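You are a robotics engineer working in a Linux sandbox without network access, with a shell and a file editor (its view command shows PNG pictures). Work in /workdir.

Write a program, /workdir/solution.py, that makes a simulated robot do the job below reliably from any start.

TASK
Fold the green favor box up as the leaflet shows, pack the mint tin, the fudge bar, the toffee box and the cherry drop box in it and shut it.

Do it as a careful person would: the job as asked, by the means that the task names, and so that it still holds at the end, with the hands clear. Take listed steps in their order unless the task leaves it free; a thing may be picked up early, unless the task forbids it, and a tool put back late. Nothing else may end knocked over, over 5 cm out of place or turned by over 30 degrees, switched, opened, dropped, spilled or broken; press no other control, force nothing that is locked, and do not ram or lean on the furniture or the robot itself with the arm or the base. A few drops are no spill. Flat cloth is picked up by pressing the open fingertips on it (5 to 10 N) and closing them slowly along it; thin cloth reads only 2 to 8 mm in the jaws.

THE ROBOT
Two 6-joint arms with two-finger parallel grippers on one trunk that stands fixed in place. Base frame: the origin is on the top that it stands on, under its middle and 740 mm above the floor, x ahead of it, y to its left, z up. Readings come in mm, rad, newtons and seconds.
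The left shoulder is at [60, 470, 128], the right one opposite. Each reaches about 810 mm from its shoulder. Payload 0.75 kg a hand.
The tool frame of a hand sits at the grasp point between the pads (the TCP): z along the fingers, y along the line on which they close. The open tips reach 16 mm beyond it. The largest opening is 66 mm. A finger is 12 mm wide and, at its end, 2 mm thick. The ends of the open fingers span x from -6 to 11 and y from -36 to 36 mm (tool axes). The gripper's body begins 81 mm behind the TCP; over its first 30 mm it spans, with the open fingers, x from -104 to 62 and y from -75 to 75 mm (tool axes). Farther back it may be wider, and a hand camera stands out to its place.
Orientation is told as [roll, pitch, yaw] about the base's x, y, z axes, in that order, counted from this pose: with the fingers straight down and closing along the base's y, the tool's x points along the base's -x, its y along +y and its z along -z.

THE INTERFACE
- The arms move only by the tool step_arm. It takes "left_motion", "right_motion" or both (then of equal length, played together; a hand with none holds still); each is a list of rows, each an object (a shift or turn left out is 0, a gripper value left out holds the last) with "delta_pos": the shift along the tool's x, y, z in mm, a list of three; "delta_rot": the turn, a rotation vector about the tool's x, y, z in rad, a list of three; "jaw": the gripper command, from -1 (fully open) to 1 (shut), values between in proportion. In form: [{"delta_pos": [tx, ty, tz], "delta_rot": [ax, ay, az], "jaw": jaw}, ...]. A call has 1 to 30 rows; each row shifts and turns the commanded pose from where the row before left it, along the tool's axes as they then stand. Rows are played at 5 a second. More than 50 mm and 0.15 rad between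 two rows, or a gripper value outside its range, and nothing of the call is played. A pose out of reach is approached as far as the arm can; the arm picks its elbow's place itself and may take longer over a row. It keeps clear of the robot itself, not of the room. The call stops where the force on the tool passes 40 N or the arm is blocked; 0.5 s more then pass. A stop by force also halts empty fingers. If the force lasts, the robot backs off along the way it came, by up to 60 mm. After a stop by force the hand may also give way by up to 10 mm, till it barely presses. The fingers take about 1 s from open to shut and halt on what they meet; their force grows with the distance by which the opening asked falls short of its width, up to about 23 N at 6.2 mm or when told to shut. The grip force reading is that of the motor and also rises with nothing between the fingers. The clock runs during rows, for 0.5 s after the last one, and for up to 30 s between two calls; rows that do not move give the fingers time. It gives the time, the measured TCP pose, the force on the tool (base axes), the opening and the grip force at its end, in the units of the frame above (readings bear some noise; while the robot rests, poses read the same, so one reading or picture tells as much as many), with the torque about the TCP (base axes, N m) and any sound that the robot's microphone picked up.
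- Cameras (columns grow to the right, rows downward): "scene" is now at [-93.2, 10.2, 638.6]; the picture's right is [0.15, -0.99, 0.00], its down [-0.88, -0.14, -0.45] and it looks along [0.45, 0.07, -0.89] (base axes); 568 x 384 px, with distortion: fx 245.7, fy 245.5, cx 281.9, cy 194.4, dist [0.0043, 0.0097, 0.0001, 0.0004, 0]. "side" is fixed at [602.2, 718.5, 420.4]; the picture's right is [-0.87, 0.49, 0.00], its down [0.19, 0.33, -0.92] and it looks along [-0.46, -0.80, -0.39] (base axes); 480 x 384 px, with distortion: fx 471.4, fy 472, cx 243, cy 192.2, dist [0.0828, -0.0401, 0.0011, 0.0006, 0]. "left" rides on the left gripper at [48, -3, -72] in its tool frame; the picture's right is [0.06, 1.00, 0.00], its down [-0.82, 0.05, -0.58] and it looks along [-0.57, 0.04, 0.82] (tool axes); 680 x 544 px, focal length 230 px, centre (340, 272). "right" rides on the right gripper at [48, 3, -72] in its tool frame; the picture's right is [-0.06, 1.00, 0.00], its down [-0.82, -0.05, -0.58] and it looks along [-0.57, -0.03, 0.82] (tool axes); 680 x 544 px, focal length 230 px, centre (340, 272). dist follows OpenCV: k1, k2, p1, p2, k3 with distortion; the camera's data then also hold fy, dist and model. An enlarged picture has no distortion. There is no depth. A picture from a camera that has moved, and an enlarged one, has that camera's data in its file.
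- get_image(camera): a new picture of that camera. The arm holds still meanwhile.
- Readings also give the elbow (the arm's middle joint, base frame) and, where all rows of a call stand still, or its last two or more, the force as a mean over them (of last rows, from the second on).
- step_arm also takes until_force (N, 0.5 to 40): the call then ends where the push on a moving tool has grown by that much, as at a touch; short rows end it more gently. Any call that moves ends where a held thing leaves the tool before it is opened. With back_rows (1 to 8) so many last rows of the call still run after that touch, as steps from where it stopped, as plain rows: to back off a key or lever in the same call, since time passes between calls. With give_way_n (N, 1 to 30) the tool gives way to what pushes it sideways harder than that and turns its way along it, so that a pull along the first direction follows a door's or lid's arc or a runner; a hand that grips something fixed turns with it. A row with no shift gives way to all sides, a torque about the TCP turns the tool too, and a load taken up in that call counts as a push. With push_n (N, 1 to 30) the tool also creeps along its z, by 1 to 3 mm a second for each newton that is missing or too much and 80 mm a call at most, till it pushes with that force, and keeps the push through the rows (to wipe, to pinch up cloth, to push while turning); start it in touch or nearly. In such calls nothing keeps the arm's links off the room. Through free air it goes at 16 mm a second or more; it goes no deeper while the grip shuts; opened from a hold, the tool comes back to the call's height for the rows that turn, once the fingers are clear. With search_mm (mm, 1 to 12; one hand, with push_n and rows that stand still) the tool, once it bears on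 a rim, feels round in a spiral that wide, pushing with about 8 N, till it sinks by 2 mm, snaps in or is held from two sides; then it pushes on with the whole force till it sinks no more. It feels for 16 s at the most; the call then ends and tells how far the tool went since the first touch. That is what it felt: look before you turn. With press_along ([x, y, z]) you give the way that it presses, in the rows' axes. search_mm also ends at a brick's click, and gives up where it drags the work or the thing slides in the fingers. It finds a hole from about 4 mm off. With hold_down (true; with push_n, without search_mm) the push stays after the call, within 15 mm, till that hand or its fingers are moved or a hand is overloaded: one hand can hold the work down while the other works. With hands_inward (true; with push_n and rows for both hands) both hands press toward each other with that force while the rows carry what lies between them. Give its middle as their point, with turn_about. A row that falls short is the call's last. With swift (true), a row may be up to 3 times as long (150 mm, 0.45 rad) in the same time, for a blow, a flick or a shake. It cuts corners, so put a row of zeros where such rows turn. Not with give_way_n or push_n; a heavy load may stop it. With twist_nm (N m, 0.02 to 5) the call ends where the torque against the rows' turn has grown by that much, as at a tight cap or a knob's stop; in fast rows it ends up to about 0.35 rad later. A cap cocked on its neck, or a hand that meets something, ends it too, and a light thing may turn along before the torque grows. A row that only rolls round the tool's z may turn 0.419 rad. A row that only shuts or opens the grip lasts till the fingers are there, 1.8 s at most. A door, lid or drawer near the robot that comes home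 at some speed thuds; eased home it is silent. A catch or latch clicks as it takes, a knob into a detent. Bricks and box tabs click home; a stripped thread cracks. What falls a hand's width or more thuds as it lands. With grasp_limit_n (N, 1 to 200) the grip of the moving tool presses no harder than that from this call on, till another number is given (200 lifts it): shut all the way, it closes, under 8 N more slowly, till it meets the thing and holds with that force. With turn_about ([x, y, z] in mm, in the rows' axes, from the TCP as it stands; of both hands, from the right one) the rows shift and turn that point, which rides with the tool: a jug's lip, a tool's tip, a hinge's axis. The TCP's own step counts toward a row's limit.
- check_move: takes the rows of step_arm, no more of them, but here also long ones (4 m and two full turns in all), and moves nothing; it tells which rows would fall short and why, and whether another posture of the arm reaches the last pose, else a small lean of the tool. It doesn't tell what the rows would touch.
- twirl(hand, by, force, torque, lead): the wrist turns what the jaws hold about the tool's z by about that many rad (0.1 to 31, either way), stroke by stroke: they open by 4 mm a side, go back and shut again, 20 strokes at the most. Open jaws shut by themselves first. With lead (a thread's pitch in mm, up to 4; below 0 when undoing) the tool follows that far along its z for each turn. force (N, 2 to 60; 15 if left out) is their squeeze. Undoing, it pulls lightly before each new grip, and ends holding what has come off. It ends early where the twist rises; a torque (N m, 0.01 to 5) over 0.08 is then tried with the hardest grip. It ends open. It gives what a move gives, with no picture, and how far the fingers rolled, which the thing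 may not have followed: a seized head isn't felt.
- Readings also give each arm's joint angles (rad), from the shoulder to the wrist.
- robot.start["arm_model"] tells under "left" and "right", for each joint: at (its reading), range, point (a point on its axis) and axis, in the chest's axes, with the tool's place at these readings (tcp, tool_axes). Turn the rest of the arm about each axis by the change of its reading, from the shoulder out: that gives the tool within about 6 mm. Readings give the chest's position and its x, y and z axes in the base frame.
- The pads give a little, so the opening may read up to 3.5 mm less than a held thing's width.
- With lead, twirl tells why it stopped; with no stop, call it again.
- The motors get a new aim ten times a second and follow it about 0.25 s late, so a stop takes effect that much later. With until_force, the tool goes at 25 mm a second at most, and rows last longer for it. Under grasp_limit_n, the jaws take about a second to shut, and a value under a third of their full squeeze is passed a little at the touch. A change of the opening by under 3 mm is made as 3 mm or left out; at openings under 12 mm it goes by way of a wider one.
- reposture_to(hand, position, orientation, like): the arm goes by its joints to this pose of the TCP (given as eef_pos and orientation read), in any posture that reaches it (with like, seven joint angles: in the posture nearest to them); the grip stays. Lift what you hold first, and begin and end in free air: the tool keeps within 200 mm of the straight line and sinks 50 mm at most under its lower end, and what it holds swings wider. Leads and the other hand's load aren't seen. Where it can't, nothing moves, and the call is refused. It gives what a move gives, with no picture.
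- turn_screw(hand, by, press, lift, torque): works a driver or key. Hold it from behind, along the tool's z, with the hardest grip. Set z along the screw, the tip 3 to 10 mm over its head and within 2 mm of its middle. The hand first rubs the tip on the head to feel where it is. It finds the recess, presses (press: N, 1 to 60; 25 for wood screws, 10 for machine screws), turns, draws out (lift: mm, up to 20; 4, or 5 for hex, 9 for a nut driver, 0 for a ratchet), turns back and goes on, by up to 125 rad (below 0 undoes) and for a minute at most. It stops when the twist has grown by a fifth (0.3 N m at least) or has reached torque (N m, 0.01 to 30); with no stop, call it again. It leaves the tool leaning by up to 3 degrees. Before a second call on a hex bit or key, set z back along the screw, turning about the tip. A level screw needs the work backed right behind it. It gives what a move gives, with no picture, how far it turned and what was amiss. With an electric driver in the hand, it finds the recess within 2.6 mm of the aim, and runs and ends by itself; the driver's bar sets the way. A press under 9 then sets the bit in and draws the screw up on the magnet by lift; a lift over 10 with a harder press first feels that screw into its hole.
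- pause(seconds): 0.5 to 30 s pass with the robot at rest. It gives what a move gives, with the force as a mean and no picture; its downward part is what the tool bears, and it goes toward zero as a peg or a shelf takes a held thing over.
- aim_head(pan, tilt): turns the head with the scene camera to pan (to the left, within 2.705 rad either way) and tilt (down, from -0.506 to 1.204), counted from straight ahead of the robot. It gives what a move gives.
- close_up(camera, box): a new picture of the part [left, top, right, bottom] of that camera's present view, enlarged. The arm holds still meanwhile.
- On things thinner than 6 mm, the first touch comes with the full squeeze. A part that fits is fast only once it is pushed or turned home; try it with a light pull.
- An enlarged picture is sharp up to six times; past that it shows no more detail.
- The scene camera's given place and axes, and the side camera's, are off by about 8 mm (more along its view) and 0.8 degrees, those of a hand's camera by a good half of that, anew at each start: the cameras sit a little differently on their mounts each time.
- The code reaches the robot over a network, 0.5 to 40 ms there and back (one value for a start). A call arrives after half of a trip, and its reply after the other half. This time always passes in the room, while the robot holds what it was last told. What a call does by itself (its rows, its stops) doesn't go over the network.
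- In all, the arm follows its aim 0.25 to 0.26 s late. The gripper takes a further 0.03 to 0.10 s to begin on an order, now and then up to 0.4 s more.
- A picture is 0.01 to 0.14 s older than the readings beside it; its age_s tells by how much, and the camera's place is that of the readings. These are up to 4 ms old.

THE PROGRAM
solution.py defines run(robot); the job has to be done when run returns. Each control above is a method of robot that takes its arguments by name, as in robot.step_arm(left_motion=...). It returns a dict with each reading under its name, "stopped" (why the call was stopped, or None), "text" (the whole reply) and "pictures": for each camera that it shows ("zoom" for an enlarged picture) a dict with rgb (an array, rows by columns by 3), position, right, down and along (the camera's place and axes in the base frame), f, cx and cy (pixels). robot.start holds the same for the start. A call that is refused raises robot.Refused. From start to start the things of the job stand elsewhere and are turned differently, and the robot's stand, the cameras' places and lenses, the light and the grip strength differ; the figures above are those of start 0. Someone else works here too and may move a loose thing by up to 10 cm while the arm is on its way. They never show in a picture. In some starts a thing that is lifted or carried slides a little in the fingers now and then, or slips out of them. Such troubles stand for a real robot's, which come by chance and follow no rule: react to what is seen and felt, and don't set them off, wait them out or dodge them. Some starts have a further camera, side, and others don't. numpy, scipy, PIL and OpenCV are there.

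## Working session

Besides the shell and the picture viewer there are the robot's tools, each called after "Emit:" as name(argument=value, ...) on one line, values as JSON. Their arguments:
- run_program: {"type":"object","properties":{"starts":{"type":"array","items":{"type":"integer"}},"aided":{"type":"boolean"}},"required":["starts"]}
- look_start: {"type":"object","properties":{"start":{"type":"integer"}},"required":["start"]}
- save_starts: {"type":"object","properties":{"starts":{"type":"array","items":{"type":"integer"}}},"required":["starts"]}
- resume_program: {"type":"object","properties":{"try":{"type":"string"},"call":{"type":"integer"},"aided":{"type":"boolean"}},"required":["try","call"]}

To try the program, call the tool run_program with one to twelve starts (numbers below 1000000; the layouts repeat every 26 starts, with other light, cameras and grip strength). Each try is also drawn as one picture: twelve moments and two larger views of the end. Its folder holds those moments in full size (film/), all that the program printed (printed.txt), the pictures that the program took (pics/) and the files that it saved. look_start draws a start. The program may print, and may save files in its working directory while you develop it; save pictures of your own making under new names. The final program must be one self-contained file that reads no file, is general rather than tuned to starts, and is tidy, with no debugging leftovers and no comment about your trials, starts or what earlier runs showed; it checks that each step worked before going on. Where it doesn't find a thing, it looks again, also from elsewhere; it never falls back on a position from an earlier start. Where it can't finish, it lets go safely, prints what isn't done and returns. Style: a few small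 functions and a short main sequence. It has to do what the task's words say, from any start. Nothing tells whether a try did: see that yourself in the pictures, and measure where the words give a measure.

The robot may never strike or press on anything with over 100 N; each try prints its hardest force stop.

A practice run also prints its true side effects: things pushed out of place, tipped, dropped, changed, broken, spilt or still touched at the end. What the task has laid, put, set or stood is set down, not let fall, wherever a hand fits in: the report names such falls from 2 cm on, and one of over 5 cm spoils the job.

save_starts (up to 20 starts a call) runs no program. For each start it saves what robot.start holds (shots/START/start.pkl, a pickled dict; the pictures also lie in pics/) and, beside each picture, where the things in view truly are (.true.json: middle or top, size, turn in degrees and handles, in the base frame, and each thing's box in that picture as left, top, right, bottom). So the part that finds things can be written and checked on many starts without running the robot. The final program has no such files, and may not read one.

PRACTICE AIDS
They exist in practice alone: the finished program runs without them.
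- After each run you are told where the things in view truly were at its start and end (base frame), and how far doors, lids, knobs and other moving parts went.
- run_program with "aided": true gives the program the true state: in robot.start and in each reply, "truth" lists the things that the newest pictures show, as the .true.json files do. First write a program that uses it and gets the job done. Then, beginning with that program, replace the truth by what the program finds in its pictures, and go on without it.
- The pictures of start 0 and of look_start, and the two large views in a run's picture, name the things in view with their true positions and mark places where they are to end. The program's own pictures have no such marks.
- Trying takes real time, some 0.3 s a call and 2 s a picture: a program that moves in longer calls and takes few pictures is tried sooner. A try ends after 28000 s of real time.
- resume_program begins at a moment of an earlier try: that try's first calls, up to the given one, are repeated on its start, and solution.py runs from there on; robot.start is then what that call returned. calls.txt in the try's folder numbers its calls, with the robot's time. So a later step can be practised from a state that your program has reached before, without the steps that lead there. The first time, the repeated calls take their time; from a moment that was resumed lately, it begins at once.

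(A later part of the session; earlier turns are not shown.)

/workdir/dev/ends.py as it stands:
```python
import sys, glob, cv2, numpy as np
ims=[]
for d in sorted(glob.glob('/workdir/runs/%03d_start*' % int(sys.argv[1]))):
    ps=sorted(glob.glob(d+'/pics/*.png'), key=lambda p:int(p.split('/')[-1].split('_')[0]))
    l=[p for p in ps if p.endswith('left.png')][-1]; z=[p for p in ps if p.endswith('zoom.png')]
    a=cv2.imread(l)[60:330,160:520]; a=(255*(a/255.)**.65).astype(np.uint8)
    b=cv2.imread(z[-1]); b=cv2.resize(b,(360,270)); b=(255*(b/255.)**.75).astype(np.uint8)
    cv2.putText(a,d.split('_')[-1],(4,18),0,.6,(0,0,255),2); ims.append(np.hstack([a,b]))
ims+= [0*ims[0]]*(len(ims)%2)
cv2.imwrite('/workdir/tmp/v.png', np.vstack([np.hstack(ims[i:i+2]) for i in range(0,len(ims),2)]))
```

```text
truly, at the start (base frame, mm): green favor box middle [264.0, -20.0, 2.0], turned 66.0 degrees; mint tin middle [285.0, -310.0, 9.0], turned -92.0 degrees; green favor box inside top [260.0, -18.0, 3.0], turned 66.0 degrees; fudge bar middle [313.0, -438.0, 9.0], turned -135.0 degrees; toffee box middle [54.0, 249.0, 9.0], turned -58.0 degrees; cherry drop box middle [202.0, 362.0, 9.0], turned -98.0 degrees; green favor box right front ear middle [382.0, 52.0, 2.0], turned to -0.0 degrees (shut 90.0, open 0.0); green favor box right outer wall middle [312.0, 90.0, 2.0], turned to -0.0 degrees (shut 90.0, open 0.0); green favor box right wall top middle [325.0, 117.0, 2.0], turned to 0.0 degrees (shut 90.0, open 0.0); green favor box right inner wall middle [336.0, 144.0, 2.0], turned to 0.0 degrees (shut 90.0, open 0.0); green favor box left front ear middle [290.0, -156.0, 2.0], turned to -0.0 degrees (shut 90.0, open 0.0); green favor box right back ear middle [237.0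, 116.0, 2.0], turned to 0.0 degrees (shut 90.0, open 0.0); green favor box front wall middle [337.0, -53.0, 2.0], turned to 0.0 degrees (shut 90.0, open 0.0); green favor box left outer wall middle [215.0, -130.0, 2.0], turned to -0.0 degrees (shut 90.0, open 0.0); green favor box left wall top middle [203.0, -157.0, 2.0], turned to 0.0 degrees (shut 90.0, open 0.0); green favor box back wall middle [190.0, 13.0, 2.0], turned to -0.0 degrees (shut 90.0, open 0.0)
truly, at the end (base frame, mm): green favor box middle [239.0, 4.0, 2.0], turned -94.0 degrees; mint tin middle [267.0, -44.0, 12.0], turned -94.0 degrees; green favor box inside top [243.0, 4.0, 3.0], turned -94.0 degrees; fudge bar middle [275.0, 35.0, 12.0], turned -96.0 degrees; toffee box middle [232.0, 45.0, 12.0], turned -93.0 degrees; cherry drop box middle [224.0, -33.0, 12.0], turned -93.0 degrees; green favor box left wall top middle [245.0, 94.0, 54.0], turned to 91.1 degrees (shut 90.0, open 0.0); green favor box right wall top middle [232.0, -86.0, 54.0], turned to 91.2 degrees (shut 90.0, open 0.0); green favor box left outer wall middle [245.0, 97.0, 28.0], turned to 89.5 degrees (shut 90.0, open 0.0); green favor box left back ear middle [275.0, 92.0, 26.0], turned to 89.5 degrees (shut 90.0, open 0.0); green favor box left lid wing middle [244.0, 86.0, 34.0], turned to 88.7 degrees (shut 90.0, open 0.0); green favor box left inner wall middle [245.0, 90.0, 28.0], turned to 88.1 degrees (shut 90.0, open 0.0); green favor box right back ear middle [262.0, -88.0, 26.0], turned to 89.5 degrees (shut 90.0, open 0.0); green favor box left front ear middle [214.0, 96.0, 27.0], turned to 89.5 degrees (shut 90.0, open 0.0); green favor box right outer wall middle [232.0, -90.0, 28.0], turned to 89.5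 degrees (shut 90.0, open 0.0); green favor box right inner wall middle [233.0, -82.0, 28.0], turned to 88.0 degrees (shut 90.0, open 0.0)
truly, parts that move: green favor box right front ear turns from 90 (shut) to 0 (open) degrees: -0 at the start, -32.4 to 152.4 on the way, 89.5 at the end; green favor box right outer wall turns from 90 (shut) to 0 (open) degrees: -0 at the start, -0 to 90.5 on the way, 89.5 at the end; green favor box right wall top turns from 90 (shut) to 0 (open) degrees: 0 at the start, 0 to 98.6 on the way, 91.2 at the end; green favor box right inner wall turns from 90 (shut) to 0 (open) degrees: 0 at the start, 0 to 100.8 on the way, 88 at the end; green favor box left front ear turns from 90 (shut) to 0 (open) degrees: -0 at the start, -32.4 to 155.6 on the way, 89.5 at the end; green favor box right back ear turns from 90 (shut) to 0 (open) degrees: 0 at the start, -73.1 to 151.7 on the way, 89.5 at the end; green favor box front wall turns from 90 (shut) to 0 (open) degrees: 0 at the start, 0 to 147.9 on the way, 89.1 at the end; green favor box left outer wall turns from 90 (shut) to 0 (open) degrees: -0 at the start, -0 to 90.5 on the way, 89.5 at the end
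Trouble: the cherry drop box had to be drawn clear first
The box is folded, packed and shut.

start 195500: the program ran to its end; ended at 830 s after 577 calls; force stops 0; side effects: none; picture: runs/091_start195500/film.png
truly, at the start (base frame, mm): green favor box middle [222.0, -75.0, 2.0], turned 74.0 degrees; mint tin middle [228.0, -429.0, 9.0], turned 20.0 degrees; green favor box inside top [218.0, -73.0, 3.0], turned 74.0 degrees; fudge bar middle [77.0, -267.0, 9.0], turned -157.0 degrees; toffee box middle [188.0, 369.0, 9.0], turned -25.0 degrees; cherry drop box middle [167.0, 226.0, 9.0], turned -78.0 degrees; green favor box right front ear middle [329.0, 13.0, 2.0], turned to -0.0 degrees (shut 90.0, open 0.0); green favor box right inner wall middle [271.0, 98.0, 2.0], turned to 0.0 degrees (shut 90.0, open 0.0); green favor box right wall top middle [263.0, 70.0, 2.0], turned to 0.0 degrees (shut 90.0, open 0.0); green favor box right outer wall middle [255.0, 41.0, 2.0], turned to -0.0 degrees (shut 90.0, open 0.0); green favor box right back ear middle [177.0, 56.0, 2.0], turned to 0.0 degrees (shut 90.0, open 0.0); green favor box front wall middle [299.0, -97.0, 2.0], turned to 0.0 degrees (shut 90.0, open 0.0); green favor box left front ear middle [267.0, -205.0, 2.0], turned to -0.0 degrees (shut 90.0, open 0.0); green favor box back wall middle [145.0, -52.0, 2.0], turned to -0.0 degrees (shut 90.0, open 0.0); green favor box right lid wing middle [96.0, 67.0, 2.0], turned to 0.0 degrees (shut 90.0, open 0.0); green favor box left inner wall middle [173.0, -247.0, 2.0], turned to 0.0 degrees (shut 90.0, open 0.0)
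truly, at the end (base frame, mm): green favor box middle [237.0, 0.0, 2.0], turned -93.0 degrees; mint tin middle [266.0, -47.0, 12.0], turned 87.0 degrees; green favor box inside top [241.0, 0.0, 3.0], turned -93.0 degrees; fudge bar middle [274.0, 34.0, 12.0], turned -93.0 degrees; toffee box middle [230.0, 41.0, 12.0], turned -92.0 degrees; cherry drop box middle [223.0, -37.0, 12.0], turned -93.0 degrees; green favor box left wall top middle [242.0, 90.0, 55.0], turned to 91.0 degrees (shut 90.0, open 0.0); green favor box right wall top middle [232.0, -90.0, 55.0], turned to 89.5 degrees (shut 90.0, open 0.0); green favor box left outer wall middle [242.0, 94.0, 28.0], turned to 89.5 degrees (shut 90.0, open 0.0); green favor box left back ear middle [272.0, 89.0, 26.0], turned to 89.5 degrees (shut 90.0, open 0.0); green favor box right back ear middle [262.0, -91.0, 26.0], turned to 89.5 degrees (shut 90.0, open 0.0); green favor box right outer wall middle [232.0, -93.0, 28.0], turned to 89.5 degrees (shut 90.0, open 0.0); green favor box left inner wall middle [242.0, 87.0, 28.0], turned to 88.2 degrees (shut 90.0, open 0.0); green favor box left lid wing middle [242.0, 83.0, 33.0], turned to 88.8 degrees (shut 90.0, open 0.0); green favor box left front ear middle [211.0, 92.0, 27.0], turned to 89.5 degrees (shut 90.0, open 0.0); green favor box right inner wall middle [232.0, -86.0, 29.0], turned to 89.8 degrees (shut 90.0, open 0.0)
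truly, parts that move: green favor box right front ear turns from 90 (shut) to 0 (open) degrees: -0 at the start, -39.7 to 155.6 on the way, 89.5 at the end; green favor box right inner wall turns from 90 (shut) to 0 (open) degrees: 0 at the start, 0 to 110.4 on the way, 89.8 at the end; green favor box right wall top turns from 90 (shut) to 0 (open) degrees: 0 at the start, 0 to 99.1 on the way, 89.5 at the end; green favor box right outer wall turns from 90 (shut) to 0 (open) degrees: -0 at the start, -0 to 90.5 on the way, 89.5 at the end; green favor box right back ear turns from 90 (shut) to 0 (open) degrees: 0 at the start, -67.9 to 151.2 on the way, 89.5 at the end; green favor box front wall turns from 90 (shut) to 0 (open) degrees: 0 at the start, 0 to 149.6 on the way, 89.1 at the end; green favor box left front ear turns from 90 (shut) to 0 (open) degrees: -0 at the start, -39.7 to 153.8 on the way, 89.5 at the end; green favor box back wall turns from 90 (shut) to 0 (open) degrees: -0 at the start, -0 to 157.6 on the way, 91.4 at the end
Trouble: the toffee box had to be drawn clear first
Trouble: the mint tin had to be drawn clear first
The box is folded, packed and shut.

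start 636112: the program ran to its end; ended at 742 s after 458 calls; force stops 0; side effects: none; picture: runs/091_start636112/film.png
truly, at the start (base frame, mm): green favor box middle [155.0, 23.0, 2.0], turned 79.0 degrees; mint tin middle [296.0, -265.0, 9.0], turned 15.0 degrees; green favor box inside top [151.0, 23.0, 3.0], turned 79.0 degrees; fudge bar middle [122.0, -277.0, 9.0], turned 32.0 degrees; toffee box middle [193.0, 320.0, 9.0], turned 40.0 degrees; cherry drop box middle [71.0, 288.0, 9.0], turned 70.0 degrees; green favor box left front ear middle [211.0, -104.0, 2.0], turned to -0.0 degrees (shut 90.0, open 0.0); green favor box front wall middle [234.0, 7.0, 2.0], turned to 0.0 degrees (shut 90.0, open 0.0); green favor box left outer wall middle [132.0, -95.0, 2.0], turned to -0.0 degrees (shut 90.0, open 0.0); green favor box left wall top middle [127.0, -125.0, 2.0], turned to 0.0 degrees (shut 90.0, open 0.0); green favor box left inner wall middle [121.0, -153.0, 2.0], turned to 0.0 degrees (shut 90.0, open 0.0); green favor box right front ear middle [255.0, 119.0, 2.0], turned to -0.0 degrees (shut 90.0, open 0.0); green favor box left back ear middle [56.0, -74.0, 2.0], turned to 0.0 degrees (shut 90.0, open 0.0); green favor box right wall top middle [184.0, 170.0, 2.0], turned to 0.0 degrees (shut 90.0, open 0.0); green favor box right inner wall middle [190.0, 198.0, 2.0], turned to 0.0 degrees (shut 90.0, open 0.0); green favor box right outer wall middle [178.0, 140.0, 2.0], turned to -0.0 degrees (shut 90.0, open 0.0)
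truly, at the end (base frame, mm): green favor box middle [246.0, 1.0, 2.0], turned -94.0 degrees; mint tin middle [275.0, -44.0, 12.0], turned 86.0 degrees; green favor box inside top [250.0, 1.0, 3.0], turned -94.0 degrees; fudge bar middle [283.0, 34.0, 12.0], turned 86.0 degrees; toffee box middle [240.0, 42.0, 12.0], turned 87.0 degrees; cherry drop box middle [232.0, -36.0, 12.0], turned 86.0 degrees; green favor box left wall top middle [253.0, 91.0, 55.0], turned to 89.8 degrees (shut 90.0, open 0.0); green favor box right wall top middle [239.0, -89.0, 55.0], turned to 89.9 degrees (shut 90.0, open 0.0); green favor box left outer wall middle [253.0, 94.0, 28.0], turned to 89.5 degrees (shut 90.0, open 0.0); green favor box right back ear middle [269.0, -91.0, 26.0], turned to 89.5 degrees (shut 90.0, open 0.0); green favor box left back ear middle [282.0, 89.0, 26.0], turned to 89.5 degrees (shut 90.0, open 0.0); green favor box right outer wall middle [239.0, -92.0, 28.0], turned to 89.5 degrees (shut 90.0, open 0.0); green favor box left inner wall middle [252.0, 87.0, 29.0], turned to 89.5 degrees (shut 90.0, open 0.0); green favor box left lid wing middle [252.0, 83.0, 33.0], turned to 88.8 degrees (shut 90.0, open 0.0); green favor box left front ear middle [222.0, 93.0, 27.0], turned to 89.5 degrees (shut 90.0, open 0.0); green favor box right inner wall middle [239.0, -85.0, 29.0], turned to 89.4 degrees (shut 90.0, open 0.0)
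truly, parts that move: green favor box left front ear turns from 90 (shut) to 0 (open) degrees: -0 at the start, -66 to 153.6 on the way, 89.5 at the end; green favor box front wall turns from 90 (shut) to 0 (open) degrees: 0 at the start, 0 to 157.1 on the way, 89 at the end; green favor box left outer wall turns from 90 (shut) to 0 (open) degrees: -0 at the start, -0 to 90.5 on the way, 89.5 at the end; green favor box left wall top turns from 90 (shut) to 0 (open) degrees: 0 at the start, 0 to 99 on the way, 89.8 at the end; green favor box left inner wall turns from 90 (shut) to 0 (open) degrees: 0 at the start, 0 to 109.3 on the way, 89.5 at the end; green favor box right front ear turns from 90 (shut) to 0 (open) degrees: -0 at the start, -66 to 157.8 on the way, 89.5 at the end; green favor box left back ear turns from 90 (shut) to 0 (open) degrees: 0 at the start, -38.6 to 150.2 on the way, 89.5 at the end; green favor box right wall top turns from 90 (shut) to 0 (open) degrees: 0 at the start, 0 to 99.1 on the way, 89.9 at the end
The box is folded, packed and shut.

start 801849: the program ran to its end; ended at 837 s after 554 calls; force stops 0; side effects: none; picture: runs/091_start801849/film.png
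truly, at the start (base frame, mm): green favor box middle [269.0, 13.0, 2.0], turned 121.0 degrees; mint tin middle [239.0, -232.0, 9.0], turned 65.0 degrees; green favor box inside top [266.0, 11.0, 3.0], turned 121.0 degrees; fudge bar middle [90.0, -223.0, 9.0], turned -95.0 degrees; toffee box middle [221.0, 365.0, 9.0], turned 8.0 degrees; cherry drop box middle [71.0, 149.0, 9.0], turned -143.0 degrees; green favor box left wall top middle [346.0, -116.0, 2.0], turned to 0.0 degrees (shut 90.0, open 0.0); green favor box left inner wall middle [361.0, -141.0, 2.0], turned to 0.0 degrees (shut 90.0, open 0.0); green favor box left outer wall middle [330.0, -90.0, 2.0], turned to -0.0 degrees (shut 90.0, open 0.0); green favor box right front ear middle [279.0, 151.0, 2.0], turned to -0.0 degrees (shut 90.0, open 0.0); green favor box left back ear middle [259.0, -125.0, 2.0], turned to 0.0 degrees (shut 90.0, open 0.0); green favor box left front ear middle [395.0, -44.0, 2.0], turned to -0.0 degrees (shut 90.0, open 0.0); green favor box front wall middle [338.0, 54.0, 2.0], turned to 0.0 degrees (shut 90.0, open 0.0); green favor box left lid wing middle [183.0, -156.0, 2.0], turned to 0.0 degrees (shut 90.0, open 0.0); green favor box back wall middle [200.0, -28.0, 2.0], turned to -0.0 degrees (shut 90.0, open 0.0); green favor box right outer wall middle [208.0, 116.0, 2.0], turned to -0.0 degrees (shut 90.0, open 0.0)
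truly, at the end (base frame, mm): green favor box middle [249.0, 1.0, 2.0], turned -90.0 degrees; mint tin middle [281.0, -45.0, 12.0], turned 90.0 degrees; green favor box inside top [253.0, 1.0, 3.0], turned -90.0 degrees; fudge bar middle [284.0, 35.0, 12.0], turned -90.0 degrees; toffee box middle [239.0, 44.0, 12.0], turned 90.0 degrees; cherry drop box middle [240.0, -35.0, 12.0], turned -90.0 degrees; green favor box left wall top middle [249.0, 91.0, 54.0], turned to 91.4 degrees (shut 90.0, open 0.0); green favor box right wall top middle [249.0, -90.0, 55.0], turned to 91.0 degrees (shut 90.0, open 0.0); green favor box left outer wall middle [249.0, 94.0, 28.0], turned to 89.5 degrees (shut 90.0, open 0.0); green favor box left back ear middle [279.0, 91.0, 26.0], turned to 89.5 degrees (shut 90.0, open 0.0); green favor box right outer wall middle [249.0, -93.0, 28.0], turned to 89.5 degrees (shut 90.0, open 0.0); green favor box right back ear middle [279.0, -90.0, 26.0], turned to 89.5 degrees (shut 90.0, open 0.0); green favor box left inner wall middle [249.0, 87.0, 28.0], turned to 87.8 degrees (shut 90.0, open 0.0); green favor box left lid wing middle [249.0, 83.0, 33.0], turned to 88.8 degrees (shut 90.0, open 0.0); green favor box right inner wall middle [249.0, -86.0, 28.0], turned to 88.2 degrees (shut 90.0, open 0.0); green favor box right lid wing middle [249.0, -82.0, 33.0], turned to 88.8 degrees (shut 90.0, open 0.0)
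truly, parts that move: green favor box left wall top turns from 90 (shut) to 0 (open) degrees: 0 at the start, 0 to 98.6 on the way, 91.4 at the end; green favor box left inner wall turns from 90 (shut) to 0 (open) degrees: 0 at the start, 0 to 109.9 on the way, 87.8 at the end; green favor box left outer wall turns from 90 (shut) to 0 (open) degrees: -0 at the start, -0 to 90.5 on the way, 89.5 at the end; green favor box right front ear turns from 90 (shut) to 0 (open) degrees: -0 at the start, -32.9 to 152.1 on the way, 89.5 at the end; green favor box left back ear turns from 90 (shut) to 0 (open) degrees: 0 at the start, -40.2 to 151 on the way, 89.5 at the end; green favor box left front ear turns from 90 (shut) to 0 (open) degrees: -0 at the start, -32.9 to 155.1 on the way, 89.5 at the end; green favor box front wall turns from 90 (shut) to 0 (open) degrees: 0 at the start, 0 to 148 on the way, 89 at the end; green favor box left lid wing turns from 90 (shut) to 0 (open) degrees: 0 at the start, -0.1 to 111.6 on the way, 88.8 at the end
The box is folded, packed and shut.
```

```bash
cd /workdir && cmp solution.py /tmp/final_v7.py && echo same && python3 dev/ends.py 091 && ls -la /workdir/tmp/v.png && wc solution.py
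```

```text
same
-rw-r--r-- 1 agent agent 2993976 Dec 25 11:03 /workdir/tmp/v.png
 1674  9616 75903 solution.py
```

View /workdir/tmp/v.png

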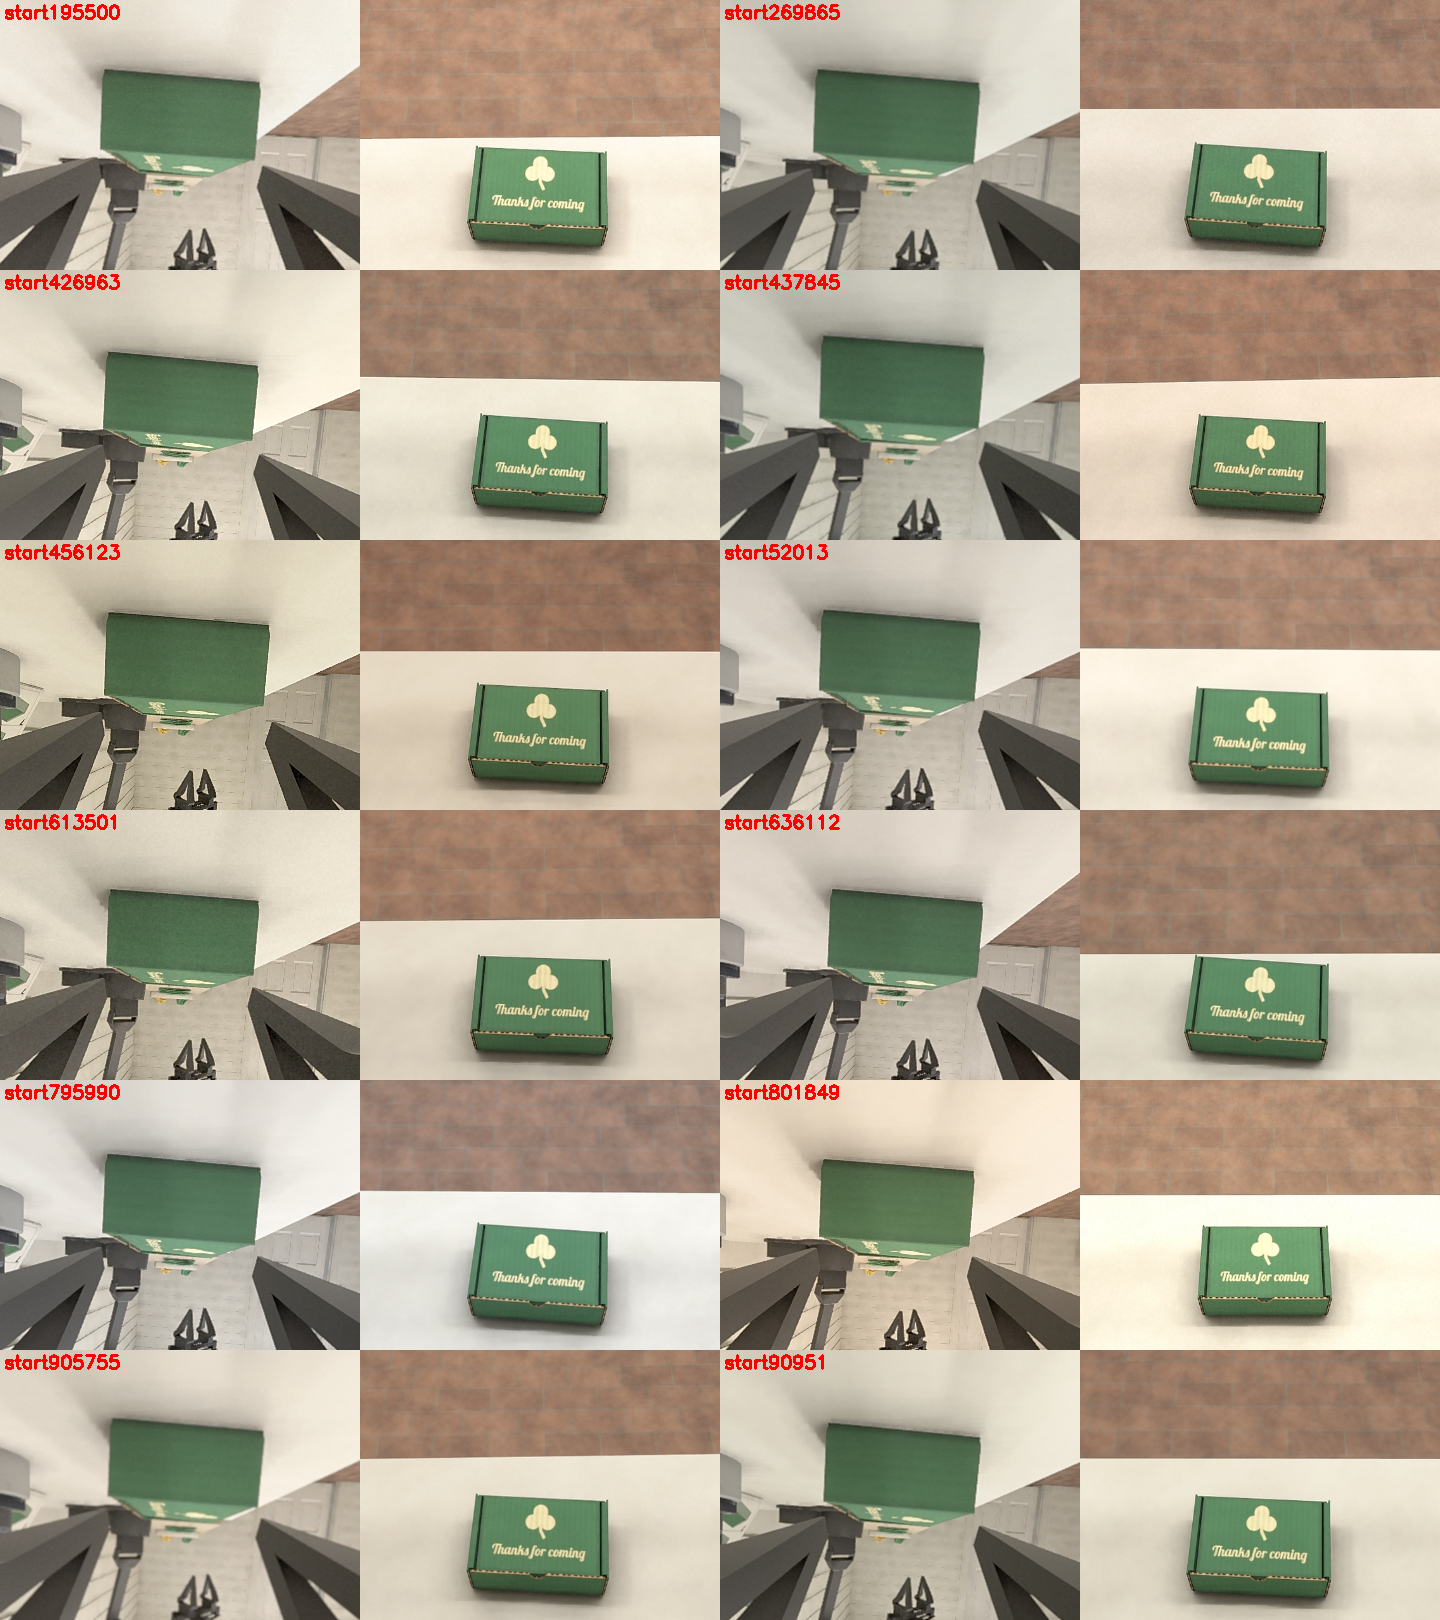

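```bash
cd /workdir && cat dev/ends.py && ls && ls tries | tail -30
```

```text
import sys, glob, cv2, numpy as np
ims=[]
for d in sorted(glob.glob('/workdir/runs/%03d_start*' % int(sys.argv[1]))):
    ps=sorted(glob.glob(d+'/pics/*.png'), key=lambda p:int(p.split('/')[-1].split('_')[0]))
    l=[p for p in ps if p.endswith('left.png')][-1]; z=[p for p in ps if p.endswith('zoom.png')]
    a=cv2.imread(l)[60:330,160:520]; a=(255*(a/255.)**.65).astype(np.uint8)
    b=cv2.imread(z[-1]); b=cv2.resize(b,(360,270)); b=(255*(b/255.)**.75).astype(np.uint8)
    cv2.putText(a,d.split('_')[-1],(4,18),0,.6,(0,0,255),2); ims.append(np.hstack([a,b]))
ims+= [0*ims[0]]*(len(ims)%2)
cv2.imwrite('/workdir/tmp/v.png', np.vstack([np.hstack(ims[i:i+2]) for i in range(0,len(ims),2)]))
dev
pics
runs
shots
solution.py
start0
tmpls: cannot access 'tries': No such file or directory
```

Emit:
run_program(starts=[422735,651380,929114,176339,980546,427450,24946,371892,698063,478832,312850,666192])

```text
start 422735: the program ran to its end; ended at 873 s after 597 calls; force stops 0; side effects: none; picture: runs/092_start422735/film.png
truly, at the start (base frame, mm): green favor box middle [223.0, -14.0, 2.0], turned 79.0 degrees; mint tin middle [277.0, -246.0, 9.0], turned 25.0 degrees; green favor box inside top [219.0, -13.0, 3.0], turned 79.0 degrees; fudge bar middle [107.0, -317.0, 9.0], turned -98.0 degrees; toffee box middle [136.0, 320.0, 9.0], turned 153.0 degrees; cherry drop box middle [288.0, 280.0, 9.0], turned 132.0 degrees; green favor box right front ear middle [323.0, 82.0, 2.0], turned to -0.0 degrees (shut 90.0, open 0.0); green favor box left front ear middle [278.0, -140.0, 2.0], turned to -0.0 degrees (shut 90.0, open 0.0); green favor box left outer wall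 middle [199.0, -131.0, 2.0], turned to -0.0 degrees (shut 90.0, open 0.0); green favor box right wall top middle [253.0, 133.0, 2.0], turned to 0.0 degrees (shut 90.0, open 0.0); green favor box right outer wall middle [247.0, 104.0, 2.0], turned to -0.0 degrees (shut 90.0, open 0.0); green favor box front wall middle [301.0, -29.0, 2.0], turned to 0.0 degrees (shut 90.0, open 0.0); green favor box left wall top middle [193.0, -160.0, 2.0], turned to 0.0 degrees (shut 90.0, open 0.0); green favor box right inner wall middle [258.0, 162.0, 2.0], turned to 0.0 degrees (shut 90.0, open 0.0); green favor box left inner wall middle [187.0, -189.0, 2.0], turned to 0.0 degrees (shut 90.0, open 0.0); green favor box left back ear middle [123.0, -109.0, 2.0], turned to 0.0 degrees (shut 90.0, open 0.0)
truly, at the end (base frame, mm): green favor box middle [236.0, -2.0, 2.0], turned -95.0 degrees; mint tin middle [264.0, -47.0, 12.0], turned 84.0 degrees; green favor box inside top [240.0, -2.0, 3.0], turned -95.0 degrees; fudge bar middle [275.0, 31.0, 12.0], turned -95.0 degrees; toffee box middle [232.0, 40.0, 12.0], turned 86.0 degrees; cherry drop box middle [221.0, -38.0, 12.0], turned 85.0 degrees; green favor box left wall top middle [245.0, 88.0, 55.0], turned to 88.5 degrees (shut 90.0, open 0.0); green favor box right wall top middle [228.0, -92.0, 55.0], turned to 87.7 degrees (shut 90.0, open 0.0); green favor box right back ear middle [258.0, -95.0, 26.0], turned to 89.5 degrees (shut 90.0, open 0.0); green favor box left outer wall middle [245.0, 91.0, 28.0], turned to 89.5 degrees (shut 90.0, open 0.0); green favor box right outer wall middle [228.0, -95.0, 28.0], turned to 89.5 degrees (shut 90.0, open 0.0); green favor box left back ear middle [275.0, 85.0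, 26.0], turned to 89.5 degrees (shut 90.0, open 0.0); green favor box left inner wall middle [245.0, 84.0, 29.0], turned to 90.7 degrees (shut 90.0, open 0.0); green favor box right inner wall middle [228.0, -88.0, 29.0], turned to 91.5 degrees (shut 90.0, open 0.0); green favor box left lid wing middle [244.0, 80.0, 34.0], turned to 88.7 degrees (shut 90.0, open 0.0); green favor box right lid wing middle [228.0, -84.0, 34.0], turned to 88.7 degrees (shut 90.0, open 0.0)
truly, parts that move: green favor box right front ear turns from 90 (shut) to 0 (open) degrees: -0 at the start, -37.4 to 153.6 on the way, 89.5 at the end; green favor box left front ear turns from 90 (shut) to 0 (open) degrees: -0 at the start, -37.4 to 153.7 on the way, 89.5 at the end; green favor box left outer wall turns from 90 (shut) to 0 (open) degrees: -0 at the start, -0 to 90.5 on the way, 89.5 at the end; green favor box right wall top turns from 90 (shut) to 0 (open) degrees: 0 at the start, 0 to 98.4 on the way, 87.7 at the end; green favor box right outer wall turns from 90 (shut) to 0 (open) degrees: -0 at the start, -0 to 90.5 on the way, 89.5 at the end; green favor box front wall turns from 90 (shut) to 0 (open) degrees: 0 at the start, 0 to 149 on the way, 89 at the end; green favor box left wall top turns from 90 (shut) to 0 (open) degrees: 0 at the start, 0 to 99 on the way, 88.5 at the end; green favor box right inner wall turns from 90 (shut) to 0 (open) degrees: 0 at the start, 0 to 110 on the way, 91.5 at the end
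Trouble: the fudge bar had to be drawn clear first
Trouble: the toffee box had to be drawn clear first
The box is folded, packed and shut.

start 651380: the program ran to its end; ended at 835 s after 525 calls; force stops 0; side effects: none; picture: runs/092_start651380/film.png
truly, at the start (base frame, mm): green favor box middle [178.0, 5.0, 2.0], turned 67.0 degrees; mint tin middle [254.0, -357.0, 9.0], turned 57.0 degrees; green favor box inside top [174.0, 6.0, 3.0], turned 67.0 degrees; fudge bar middle [26.0, -249.0, 9.0], turned 147.0 degrees; toffee box middle [162.0, 310.0, 9.0], turned 91.0 degrees; cherry drop box middle [307.0, 250.0, 9.0], turned 17.0 degrees; green favor box right front ear middle [295.0, 78.0, 2.0], turned to -0.0 degrees (shut 90.0, open 0.0); green favor box right inner wall middle [248.0, 170.0, 2.0], turned to 0.0 degrees (shut 90.0, open 0.0); green favor box right wall top middle [236.0, 143.0, 2.0], turned to 0.0 degrees (shut 90.0, open 0.0); green favor box right outer wall middle [225.0, 115.0, 2.0], turned to -0.0 degrees (shut 90.0, open 0.0); green favor box left front ear middle [206.0, -131.0, 2.0], turned to -0.0 degrees (shut 90.0, open 0.0); green favor box front wall middle [252.0, -27.0, 2.0], turned to 0.0 degrees (shut 90.0, open 0.0); green favor box right back ear middle [149.0, 140.0, 2.0], turned to 0.0 degrees (shut 90.0, open 0.0); green favor box left outer wall middle [131.0, -106.0, 2.0], turned to -0.0 degrees (shut 90.0, open 0.0); green favor box left wall top middle [119.0, -133.0, 2.0], turned to 0.0 degrees (shut 90.0, open 0.0); green favor box left inner wall middle [108.0, -160.0, 2.0], turned to 0.0 degrees (shut 90.0, open 0.0)
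truly, at the end (base frame, mm): green favor box middle [239.0, 1.0, 2.0], turned -94.0 degrees; mint tin middle [267.0, -44.0, 12.0], turned 86.0 degrees; green favor box inside top [243.0, 1.0, 3.0], turned -94.0 degrees; fudge bar middle [276.0, 35.0, 12.0], turned 86.0 degrees; toffee box middle [233.0, 42.0, 12.0], turned 86.0 degrees; cherry drop box middle [224.0, -35.0, 12.0], turned 86.0 degrees; green favor box left wall top middle [246.0, 91.0, 55.0], turned to 90.6 degrees (shut 90.0, open 0.0); green favor box right wall top middle [232.0, -89.0, 55.0], turned to 90.5 degrees (shut 90.0, open 0.0); green favor box left outer wall middle [246.0, 95.0, 28.0], turned to 89.5 degrees (shut 90.0, open 0.0); green favor box right back ear middle [262.0, -91.0, 26.0], turned to 89.5 degrees (shut 90.0, open 0.0); green favor box left back ear middle [275.0, 89.0, 26.0], turned to 89.5 degrees (shut 90.0, open 0.0); green favor box right outer wall middle [232.0, -92.0, 28.0], turned to 89.5 degrees (shut 90.0, open 0.0); green favor box left inner wall middle [245.0, 88.0, 28.0], turned to 88.6 degrees (shut 90.0, open 0.0); green favor box left lid wing middle [245.0, 84.0, 33.0], turned to 88.8 degrees (shut 90.0, open 0.0); green favor box left front ear middle [215.0, 94.0, 27.0], turned to 89.5 degrees (shut 90.0, open 0.0); green favor box right inner wall middle [232.0, -85.0, 28.0], turned to 88.7 degrees (shut 90.0, open 0.0)
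truly, parts that move: green favor box right front ear turns from 90 (shut) to 0 (open) degrees: -0 at the start, -63.9 to 156.5 on the way, 89.5 at the end; green favor box right inner wall turns from 90 (shut) to 0 (open) degrees: 0 at the start, 0 to 110.2 on the way, 88.7 at the end; green favor box right wall top turns from 90 (shut) to 0 (open) degrees: 0 at the start, 0 to 98.4 on the way, 90.5 at the end; green favor box right outer wall turns from 90 (shut) to 0 (open) degrees: -0 at the start, -0 to 90.5 on the way, 89.5 at the end; green favor box left front ear turns from 90 (shut) to 0 (open) degrees: -0 at the start, -63.9 to 153.3 on the way, 89.5 at the end; green favor box front wall turns from 90 (shut) to 0 (open) degrees: 0 at the start, 0 to 156.3 on the way, 89.1 at the end; green favor box right back ear turns from 90 (shut) to 0 (open) degrees: 0 at the start, -58.3 to 150.5 on the way, 89.5 at the end; green favor box left outer wall turns from 90 (shut) to 0 (open) degrees: -0 at the start, -0.1 to 90.5 on the way, 89.5 at the end
The box is folded, packed and shut.

start 929114: the program ran to its end; ended at 798 s after 527 calls; force stops 0; side effects: none; picture: runs/092_start929114/film.png
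truly, at the start (base frame, mm): green favor box middle [177.0, -7.0, 2.0], turned 73.0 degrees; mint tin middle [242.0, -267.0, 9.0], turned 24.0 degrees; green favor box inside top [173.0, -6.0, 3.0], turned 73.0 degrees; fudge bar middle [23.0, -182.0, 9.0], turned -178.0 degrees; toffee box middle [217.0, 301.0, 9.0], turned 11.0 degrees; cherry drop box middle [102.0, 346.0, 9.0], turned 11.0 degrees; green favor box front wall middle [254.0, -30.0, 2.0], turned to 0.0 degrees (shut 90.0, open 0.0); green favor box left front ear middle [220.0, -138.0, 2.0], turned to -0.0 degrees (shut 90.0, open 0.0); green favor box right front ear middle [285.0, 79.0, 2.0], turned to -0.0 degrees (shut 90.0, open 0.0); green favor box left outer wall middle [143.0, -122.0, 2.0], turned to -0.0 degrees (shut 90.0, open 0.0); green favor box right inner wall middle [228.0, 165.0, 2.0], turned to 0.0 degrees (shut 90.0, open 0.0); green favor box left wall top middle [134.0, -150.0, 2.0], turned to 0.0 degrees (shut 90.0, open 0.0); green favor box right outer wall middle [211.0, 108.0, 2.0], turned to -0.0 degrees (shut 90.0, open 0.0); green favor box right wall top middle [220.0, 137.0, 2.0], turned to 0.0 degrees (shut 90.0, open 0.0); green favor box left inner wall middle [126.0, -178.0, 2.0], turned to 0.0 degrees (shut 90.0, open 0.0); green favor box back wall middle [100.0, 16.0, 2.0], turned to -0.0 degrees (shut 90.0, open 0.0)
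truly, at the end (base frame, mm): green favor box middle [244.0, 2.0, 2.0], turned -95.0 degrees; mint tin middle [272.0, -46.0, 12.0], turned 85.0 degrees; green favor box inside top [248.0, 2.0, 3.0], turned -95.0 degrees; fudge bar middle [282.0, 40.0, 12.0], turned 85.0 degrees; toffee box middle [240.0, 46.0, 12.0], turned 86.0 degrees; cherry drop box middle [230.0, -33.0, 12.0], turned 85.0 degrees; green favor box left wall top middle [252.0, 92.0, 55.0], turned to 90.7 degrees (shut 90.0, open 0.0); green favor box left outer wall middle [252.0, 95.0, 28.0], turned to 89.5 degrees (shut 90.0, open 0.0); green favor box right wall top middle [236.0, -88.0, 55.0], turned to 90.5 degrees (shut 90.0, open 0.0); green favor box left back ear middle [282.0, 89.0, 26.0], turned to 89.5 degrees (shut 90.0, open 0.0); green favor box left inner wall middle [251.0, 88.0, 28.0], turned to 88.6 degrees (shut 90.0, open 0.0); green favor box left lid wing middle [251.0, 84.0, 34.0], turned to 88.7 degrees (shut 90.0, open 0.0); green favor box left front ear middle [221.0, 94.0, 27.0], turned to 89.5 degrees (shut 90.0, open 0.0); green favor box right back ear middle [266.0, -90.0, 26.0], turned to 89.5 degrees (shut 90.0, open 0.0); green favor box right outer wall middle [236.0, -91.0, 28.0], turned to 89.5 degrees (shut 90.0, open 0.0); green favor box right inner wall middle [237.0, -84.0, 28.0], turned to 88.7 degrees (shut 90.0, open 0.0)
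truly, parts that move: green favor box front wall turns from 90 (shut) to 0 (open) degrees: 0 at the start, 0 to 148.4 on the way, 89.1 at the end; green favor box left front ear turns from 90 (shut) to 0 (open) degrees: -0 at the start, -34.7 to 154 on the way, 89.5 at the end; green favor box right front ear turns from 90 (shut) to 0 (open) degrees: -0 at the start, -34.7 to 157 on the way, 89.5 at the end; green favor box left outer wall turns from 90 (shut) to 0 (open) degrees: -0 at the start, -0 to 90.5 on the way, 89.5 at the end; green favor box right inner wall turns from 90 (shut) to 0 (open) degrees: 0 at the start, 0 to 100.7 on the way, 88.7 at the end; green favor box left wall top turns from 90 (shut) to 0 (open) degrees: 0 at the start, 0 to 99.1 on the way, 90.7 at the end; green favor box right outer wall turns from 90 (shut) to 0 (open) degrees: -0 at the start, -0 to 90.5 on the way, 89.5 at the end; green favor box right wall top turns from 90 (shut) to 0 (open) degrees: 0 at the start, 0 to 99.2 on the way, 90.5 at the end
Trouble: the cherry drop box had to be drawn clear first
The box is folded, packed and shut.

start 176339: the program ran to its end; ended at 847 s after 607 calls; force stops 0; side effects: none; picture: runs/092_start176339/film.png
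truly, at the start (base frame, mm): green favor box middle [220.0, -121.0, 2.0], turned 85.0 degrees; mint tin middle [80.0, -299.0, 9.0], turned 0.0 degrees; green favor box inside top [216.0, -121.0, 3.0], turned 85.0 degrees; fudge bar middle [235.0, -371.0, 9.0], turned -94.0 degrees; toffee box middle [225.0, 150.0, 9.0], turned 79.0 degrees; cherry drop box middle [113.0, 320.0, 9.0], turned 68.0 degrees; green favor box right front ear middle [308.0, -15.0, 2.0], turned to -0.0 degrees (shut 90.0, open 0.0); green favor box right wall top middle [233.0, 28.0, 2.0], turned to 0.0 degrees (shut 90.0, open 0.0); green favor box right inner wall middle [235.0, 57.0, 2.0], turned to 0.0 degrees (shut 90.0, open 0.0); green favor box right outer wall middle [230.0, -2.0, 2.0], turned to -0.0 degrees (shut 90.0, open 0.0); green favor box front wall middle [300.0, -128.0, 2.0], turned to 0.0 degrees (shut 90.0, open 0.0); green favor box left front ear middle [289.0, -241.0, 2.0], turned to -0.0 degrees (shut 90.0, open 0.0); green favor box right back ear middle [151.0, -2.0, 2.0], turned to 0.0 degrees (shut 90.0, open 0.0); green favor box left inner wall middle [205.0, -300.0, 2.0], turned to 0.0 degrees (shut 90.0, open 0.0); green favor box left wall top middle [207.0, -271.0, 2.0], turned to 0.0 degrees (shut 90.0, open 0.0); green favor box left outer wall middle [210.0, -241.0, 2.0], turned to -0.0 degrees (shut 90.0, open 0.0)
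truly, at the end (base frame, mm): green favor box middle [245.0, 5.0, 2.0], turned -91.0 degrees; mint tin middle [276.0, -42.0, 12.0], turned -92.0 degrees; green favor box inside top [249.0, 5.0, 3.0], turned -91.0 degrees; fudge bar middle [281.0, 39.0, 12.0], turned -92.0 degrees; toffee box middle [238.0, 49.0, 12.0], turned 89.0 degrees; cherry drop box middle [233.0, -31.0, 12.0], turned 89.0 degrees; green favor box left wall top middle [248.0, 95.0, 55.0], turned to 90.6 degrees (shut 90.0, open 0.0); green favor box right wall top middle [243.0, -85.0, 55.0], turned to 90.6 degrees (shut 90.0, open 0.0); green favor box left outer wall middle [248.0, 99.0, 28.0], turned to 89.5 degrees (shut 90.0, open 0.0); green favor box left back ear middle [278.0, 94.0, 26.0], turned to 89.5 degrees (shut 90.0, open 0.0); green favor box left lid wing middle [247.0, 87.0, 35.0], turned to 88.7 degrees (shut 90.0, open 0.0); green favor box left inner wall middle [248.0, 91.0, 28.0], turned to 88.6 degrees (shut 90.0, open 0.0); green favor box right back ear middle [273.0, -86.0, 26.0], turned to 89.5 degrees (shut 90.0, open 0.0); green favor box right outer wall middle [243.0, -88.0, 28.0], turned to 89.5 degrees (shut 90.0, open 0.0); green favor box left front ear middle [217.0, 96.0, 27.0], turned to 89.5 degrees (shut 90.0, open 0.0); green favor box right lid wing middle [243.0, -77.0, 35.0], turned to 88.7 degrees (shut 90.0, open 0.0)
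truly, parts that move: green favor box right front ear turns from 90 (shut) to 0 (open) degrees: -0 at the start, -41.4 to 154 on the way, 89.5 at the end; green favor box right wall top turns from 90 (shut) to 0 (open) degrees: 0 at the start, 0 to 98.5 on the way, 90.6 at the end; green favor box right inner wall turns from 90 (shut) to 0 (open) degrees: 0 at the start, 0 to 108.5 on the way, 88.6 at the end; green favor box right outer wall turns from 90 (shut) to 0 (open) degrees: -0 at the start, -0 to 90.5 on the way, 89.5 at the end; green favor box front wall turns from 90 (shut) to 0 (open) degrees: 0 at the start, 0 to 150.1 on the way, 89.1 at the end; green favor box left front ear turns from 90 (shut) to 0 (open) degrees: -0 at the start, -41.4 to 154.6 on the way, 89.5 at the end; green favor box right back ear turns from 90 (shut) to 0 (open) degrees: 0 at the start, -70.3 to 152.1 on the way, 89.5 at the end; green favor box left inner wall turns from 90 (shut) to 0 (open) degrees: 0 at the start, 0 to 101 on the way, 88.6 at the end
Trouble: the mint tin had to be drawn clear first
Trouble: a move was stopped: stopped in row 6 (right hand): the held thing left the tool; the commanded pose is now the measured one
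Trouble: the cherry drop box had to be drawn clear first
Trouble: a move was stopped: stopped in row 3 (left hand): the held thing left the tool; the commanded pose is now the measured one
The box is folded, packed and shut.

start 980546: the program ran to its end; ended at 831 s after 582 calls; force stops 0; side effects: none; picture: runs/092_start980546/film.png
truly, at the start (base frame, mm): green favor box middle [201.0, 6.0, 2.0], turned 121.0 degrees; mint tin middle [87.0, -304.0, 9.0], turned 114.0 degrees; green favor box inside top [197.0, 4.0, 3.0], turned 121.0 degrees; fudge bar middle [207.0, -342.0, 9.0], turned -148.0 degrees; toffee box middle [214.0, 378.0, 9.0], turned -158.0 degrees; cherry drop box middle [81.0, 330.0, 9.0], turned -154.0 degrees; green favor box left inner wall middle [292.0, -148.0, 2.0], turned to 0.0 degrees (shut 90.0, open 0.0); green favor box left wall top middle [277.0, -123.0, 2.0], turned to 0.0 degrees (shut 90.0, open 0.0); green favor box left front ear middle [326.0, -52.0, 2.0], turned to -0.0 degrees (shut 90.0, open 0.0); green favor box left outer wall middle [262.0, -98.0, 2.0], turned to -0.0 degrees (shut 90.0, open 0.0); green favor box left back ear middle [190.0, -132.0, 2.0], turned to 0.0 degrees (shut 90.0, open 0.0); green favor box front wall middle [270.0, 47.0, 2.0], turned to 0.0 degrees (shut 90.0, open 0.0); green favor box right front ear middle [211.0, 144.0, 2.0], turned to -0.0 degrees (shut 90.0, open 0.0); green favor box back wall middle [131.0, -35.0, 2.0], turned to -0.0 degrees (shut 90.0, open 0.0); green favor box left lid wing middle [114.0, -163.0, 2.0], turned to 0.0 degrees (shut 90.0, open 0.0); green favor box right outer wall middle [139.0, 109.0, 2.0], turned to -0.0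 degrees (shut 90.0, open 0.0)
truly, at the end (base frame, mm): green favor box middle [243.0, -5.0, 2.0], turned -95.0 degrees; mint tin middle [270.0, -51.0, 12.0], turned 85.0 degrees; green favor box inside top [247.0, -5.0, 3.0], turned -95.0 degrees; fudge bar middle [281.0, 30.0, 12.0], turned -95.0 degrees; toffee box middle [237.0, 37.0, 12.0], turned -96.0 degrees; cherry drop box middle [227.0, -41.0, 12.0], turned -95.0 degrees; green favor box left wall top middle [251.0, 85.0, 55.0], turned to 90.5 degrees (shut 90.0, open 0.0); green favor box right wall top middle [234.0, -94.0, 55.0], turned to 87.7 degrees (shut 90.0, open 0.0); green favor box right back ear middle [264.0, -97.0, 26.0], turned to 89.5 degrees (shut 90.0, open 0.0); green favor box left outer wall middle [251.0, 89.0, 28.0], turned to 89.5 degrees (shut 90.0, open 0.0); green favor box right outer wall middle [234.0, -98.0, 28.0], turned to 89.5 degrees (shut 90.0, open 0.0); green favor box left back ear middle [281.0, 82.0, 26.0], turned to 89.5 degrees (shut 90.0, open 0.0); green favor box left inner wall middle [251.0, 81.0, 28.0], turned to 88.7 degrees (shut 90.0, open 0.0); green favor box left lid wing middle [251.0, 77.0, 33.0], turned to 88.8 degrees (shut 90.0, open 0.0); green favor box right inner wall middle [235.0, -91.0, 29.0], turned to 91.5 degrees (shut 90.0, open 0.0); green favor box left front ear middle [220.0, 88.0, 27.0], turned to 89.5 degrees (shut 90.0, open 0.0)
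truly, parts that move: green favor box left inner wall turns from 90 (shut) to 0 (open) degrees: 0 at the start, 0 to 110.2 on the way, 88.7 at the end; green favor box left wall top turns from 90 (shut) to 0 (open) degrees: 0 at the start, 0 to 99.3 on the way, 90.5 at the end; green favor box left front ear turns from 90 (shut) to 0 (open) degrees: -0 at the start, -45.6 to 153.8 on the way, 89.5 at the end; green favor box left outer wall turns from 90 (shut) to 0 (open) degrees: -0 at the start, -0.1 to 90.5 on the way, 89.5 at the end; green favor box left back ear turns from 90 (shut) to 0 (open) degrees: 0 at the start, -42.3 to 153.6 on the way, 89.5 at the end; green favor box front wall turns from 90 (shut) to 0 (open) degrees: 0 at the start, 0 to 151.2 on the way, 89.1 at the end; green favor box right front ear turns from 90 (shut) to 0 (open) degrees: -0 at the start, -45.6 to 154.1 on the way, 89.5 at the end; green favor box back wall turns from 90 (shut) to 0 (open) degrees: -0 at the start, -0.5 to 160 on the way, 91.4 at the end
Trouble: the toffee box had to be drawn clear first
Trouble: the mint tin had to be drawn clear first
Trouble: the cherry drop box had to be drawn clear first
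The box is folded, packed and shut.

start 427450: the program ran to its end; ended at 792 s after 526 calls; force stops 0; side effects: none; picture: runs/092_start427450/film.png
truly, at the start (base frame, mm): green favor box middle [243.0, -31.0, 2.0], turned 58.0 degrees; mint tin middle [171.0, -289.0, 9.0], turned -143.0 degrees; green favor box inside top [240.0, -29.0, 3.0], turned 58.0 degrees; fudge bar middle [344.0, -277.0, 9.0], turned 113.0 degrees; toffee box middle [321.0, 225.0, 9.0], turned 58.0 degrees; cherry drop box middle [86.0, 277.0, 9.0], turned 73.0 degrees; green favor box right inner wall middle [339.0, 120.0, 2.0], turned to 0.0 degrees (shut 90.0, open 0.0); green favor box right wall top middle [323.0, 96.0, 2.0], turned to 0.0 degrees (shut 90.0, open 0.0); green favor box right outer wall middle [307.0, 70.0, 2.0], turned to -0.0 degrees (shut 90.0, open 0.0); green favor box right back ear middle [237.0, 107.0, 2.0], turned to 0.0 degrees (shut 90.0, open 0.0); green favor box left front ear middle [249.0, -169.0, 2.0], turned to -0.0 degrees (shut 90.0, open 0.0); green favor box right front ear middle [370.0, 23.0, 2.0], turned to -0.0 degrees (shut 90.0, open 0.0); green favor box front wall middle [311.0, -74.0, 2.0], turned to 0.0 degrees (shut 90.0, open 0.0); green favor box right lid wing middle [161.0, 140.0, 2.0], turned to 0.0 degrees (shut 90.0, open 0.0); green favor box left outer wall middle [179.0, -132.0, 2.0], turned to -0.0 degrees (shut 90.0, open 0.0); green favor box left wall top middle [163.0, -158.0, 2.0], turned to 0.0 degrees (shut 90.0, open 0.0)
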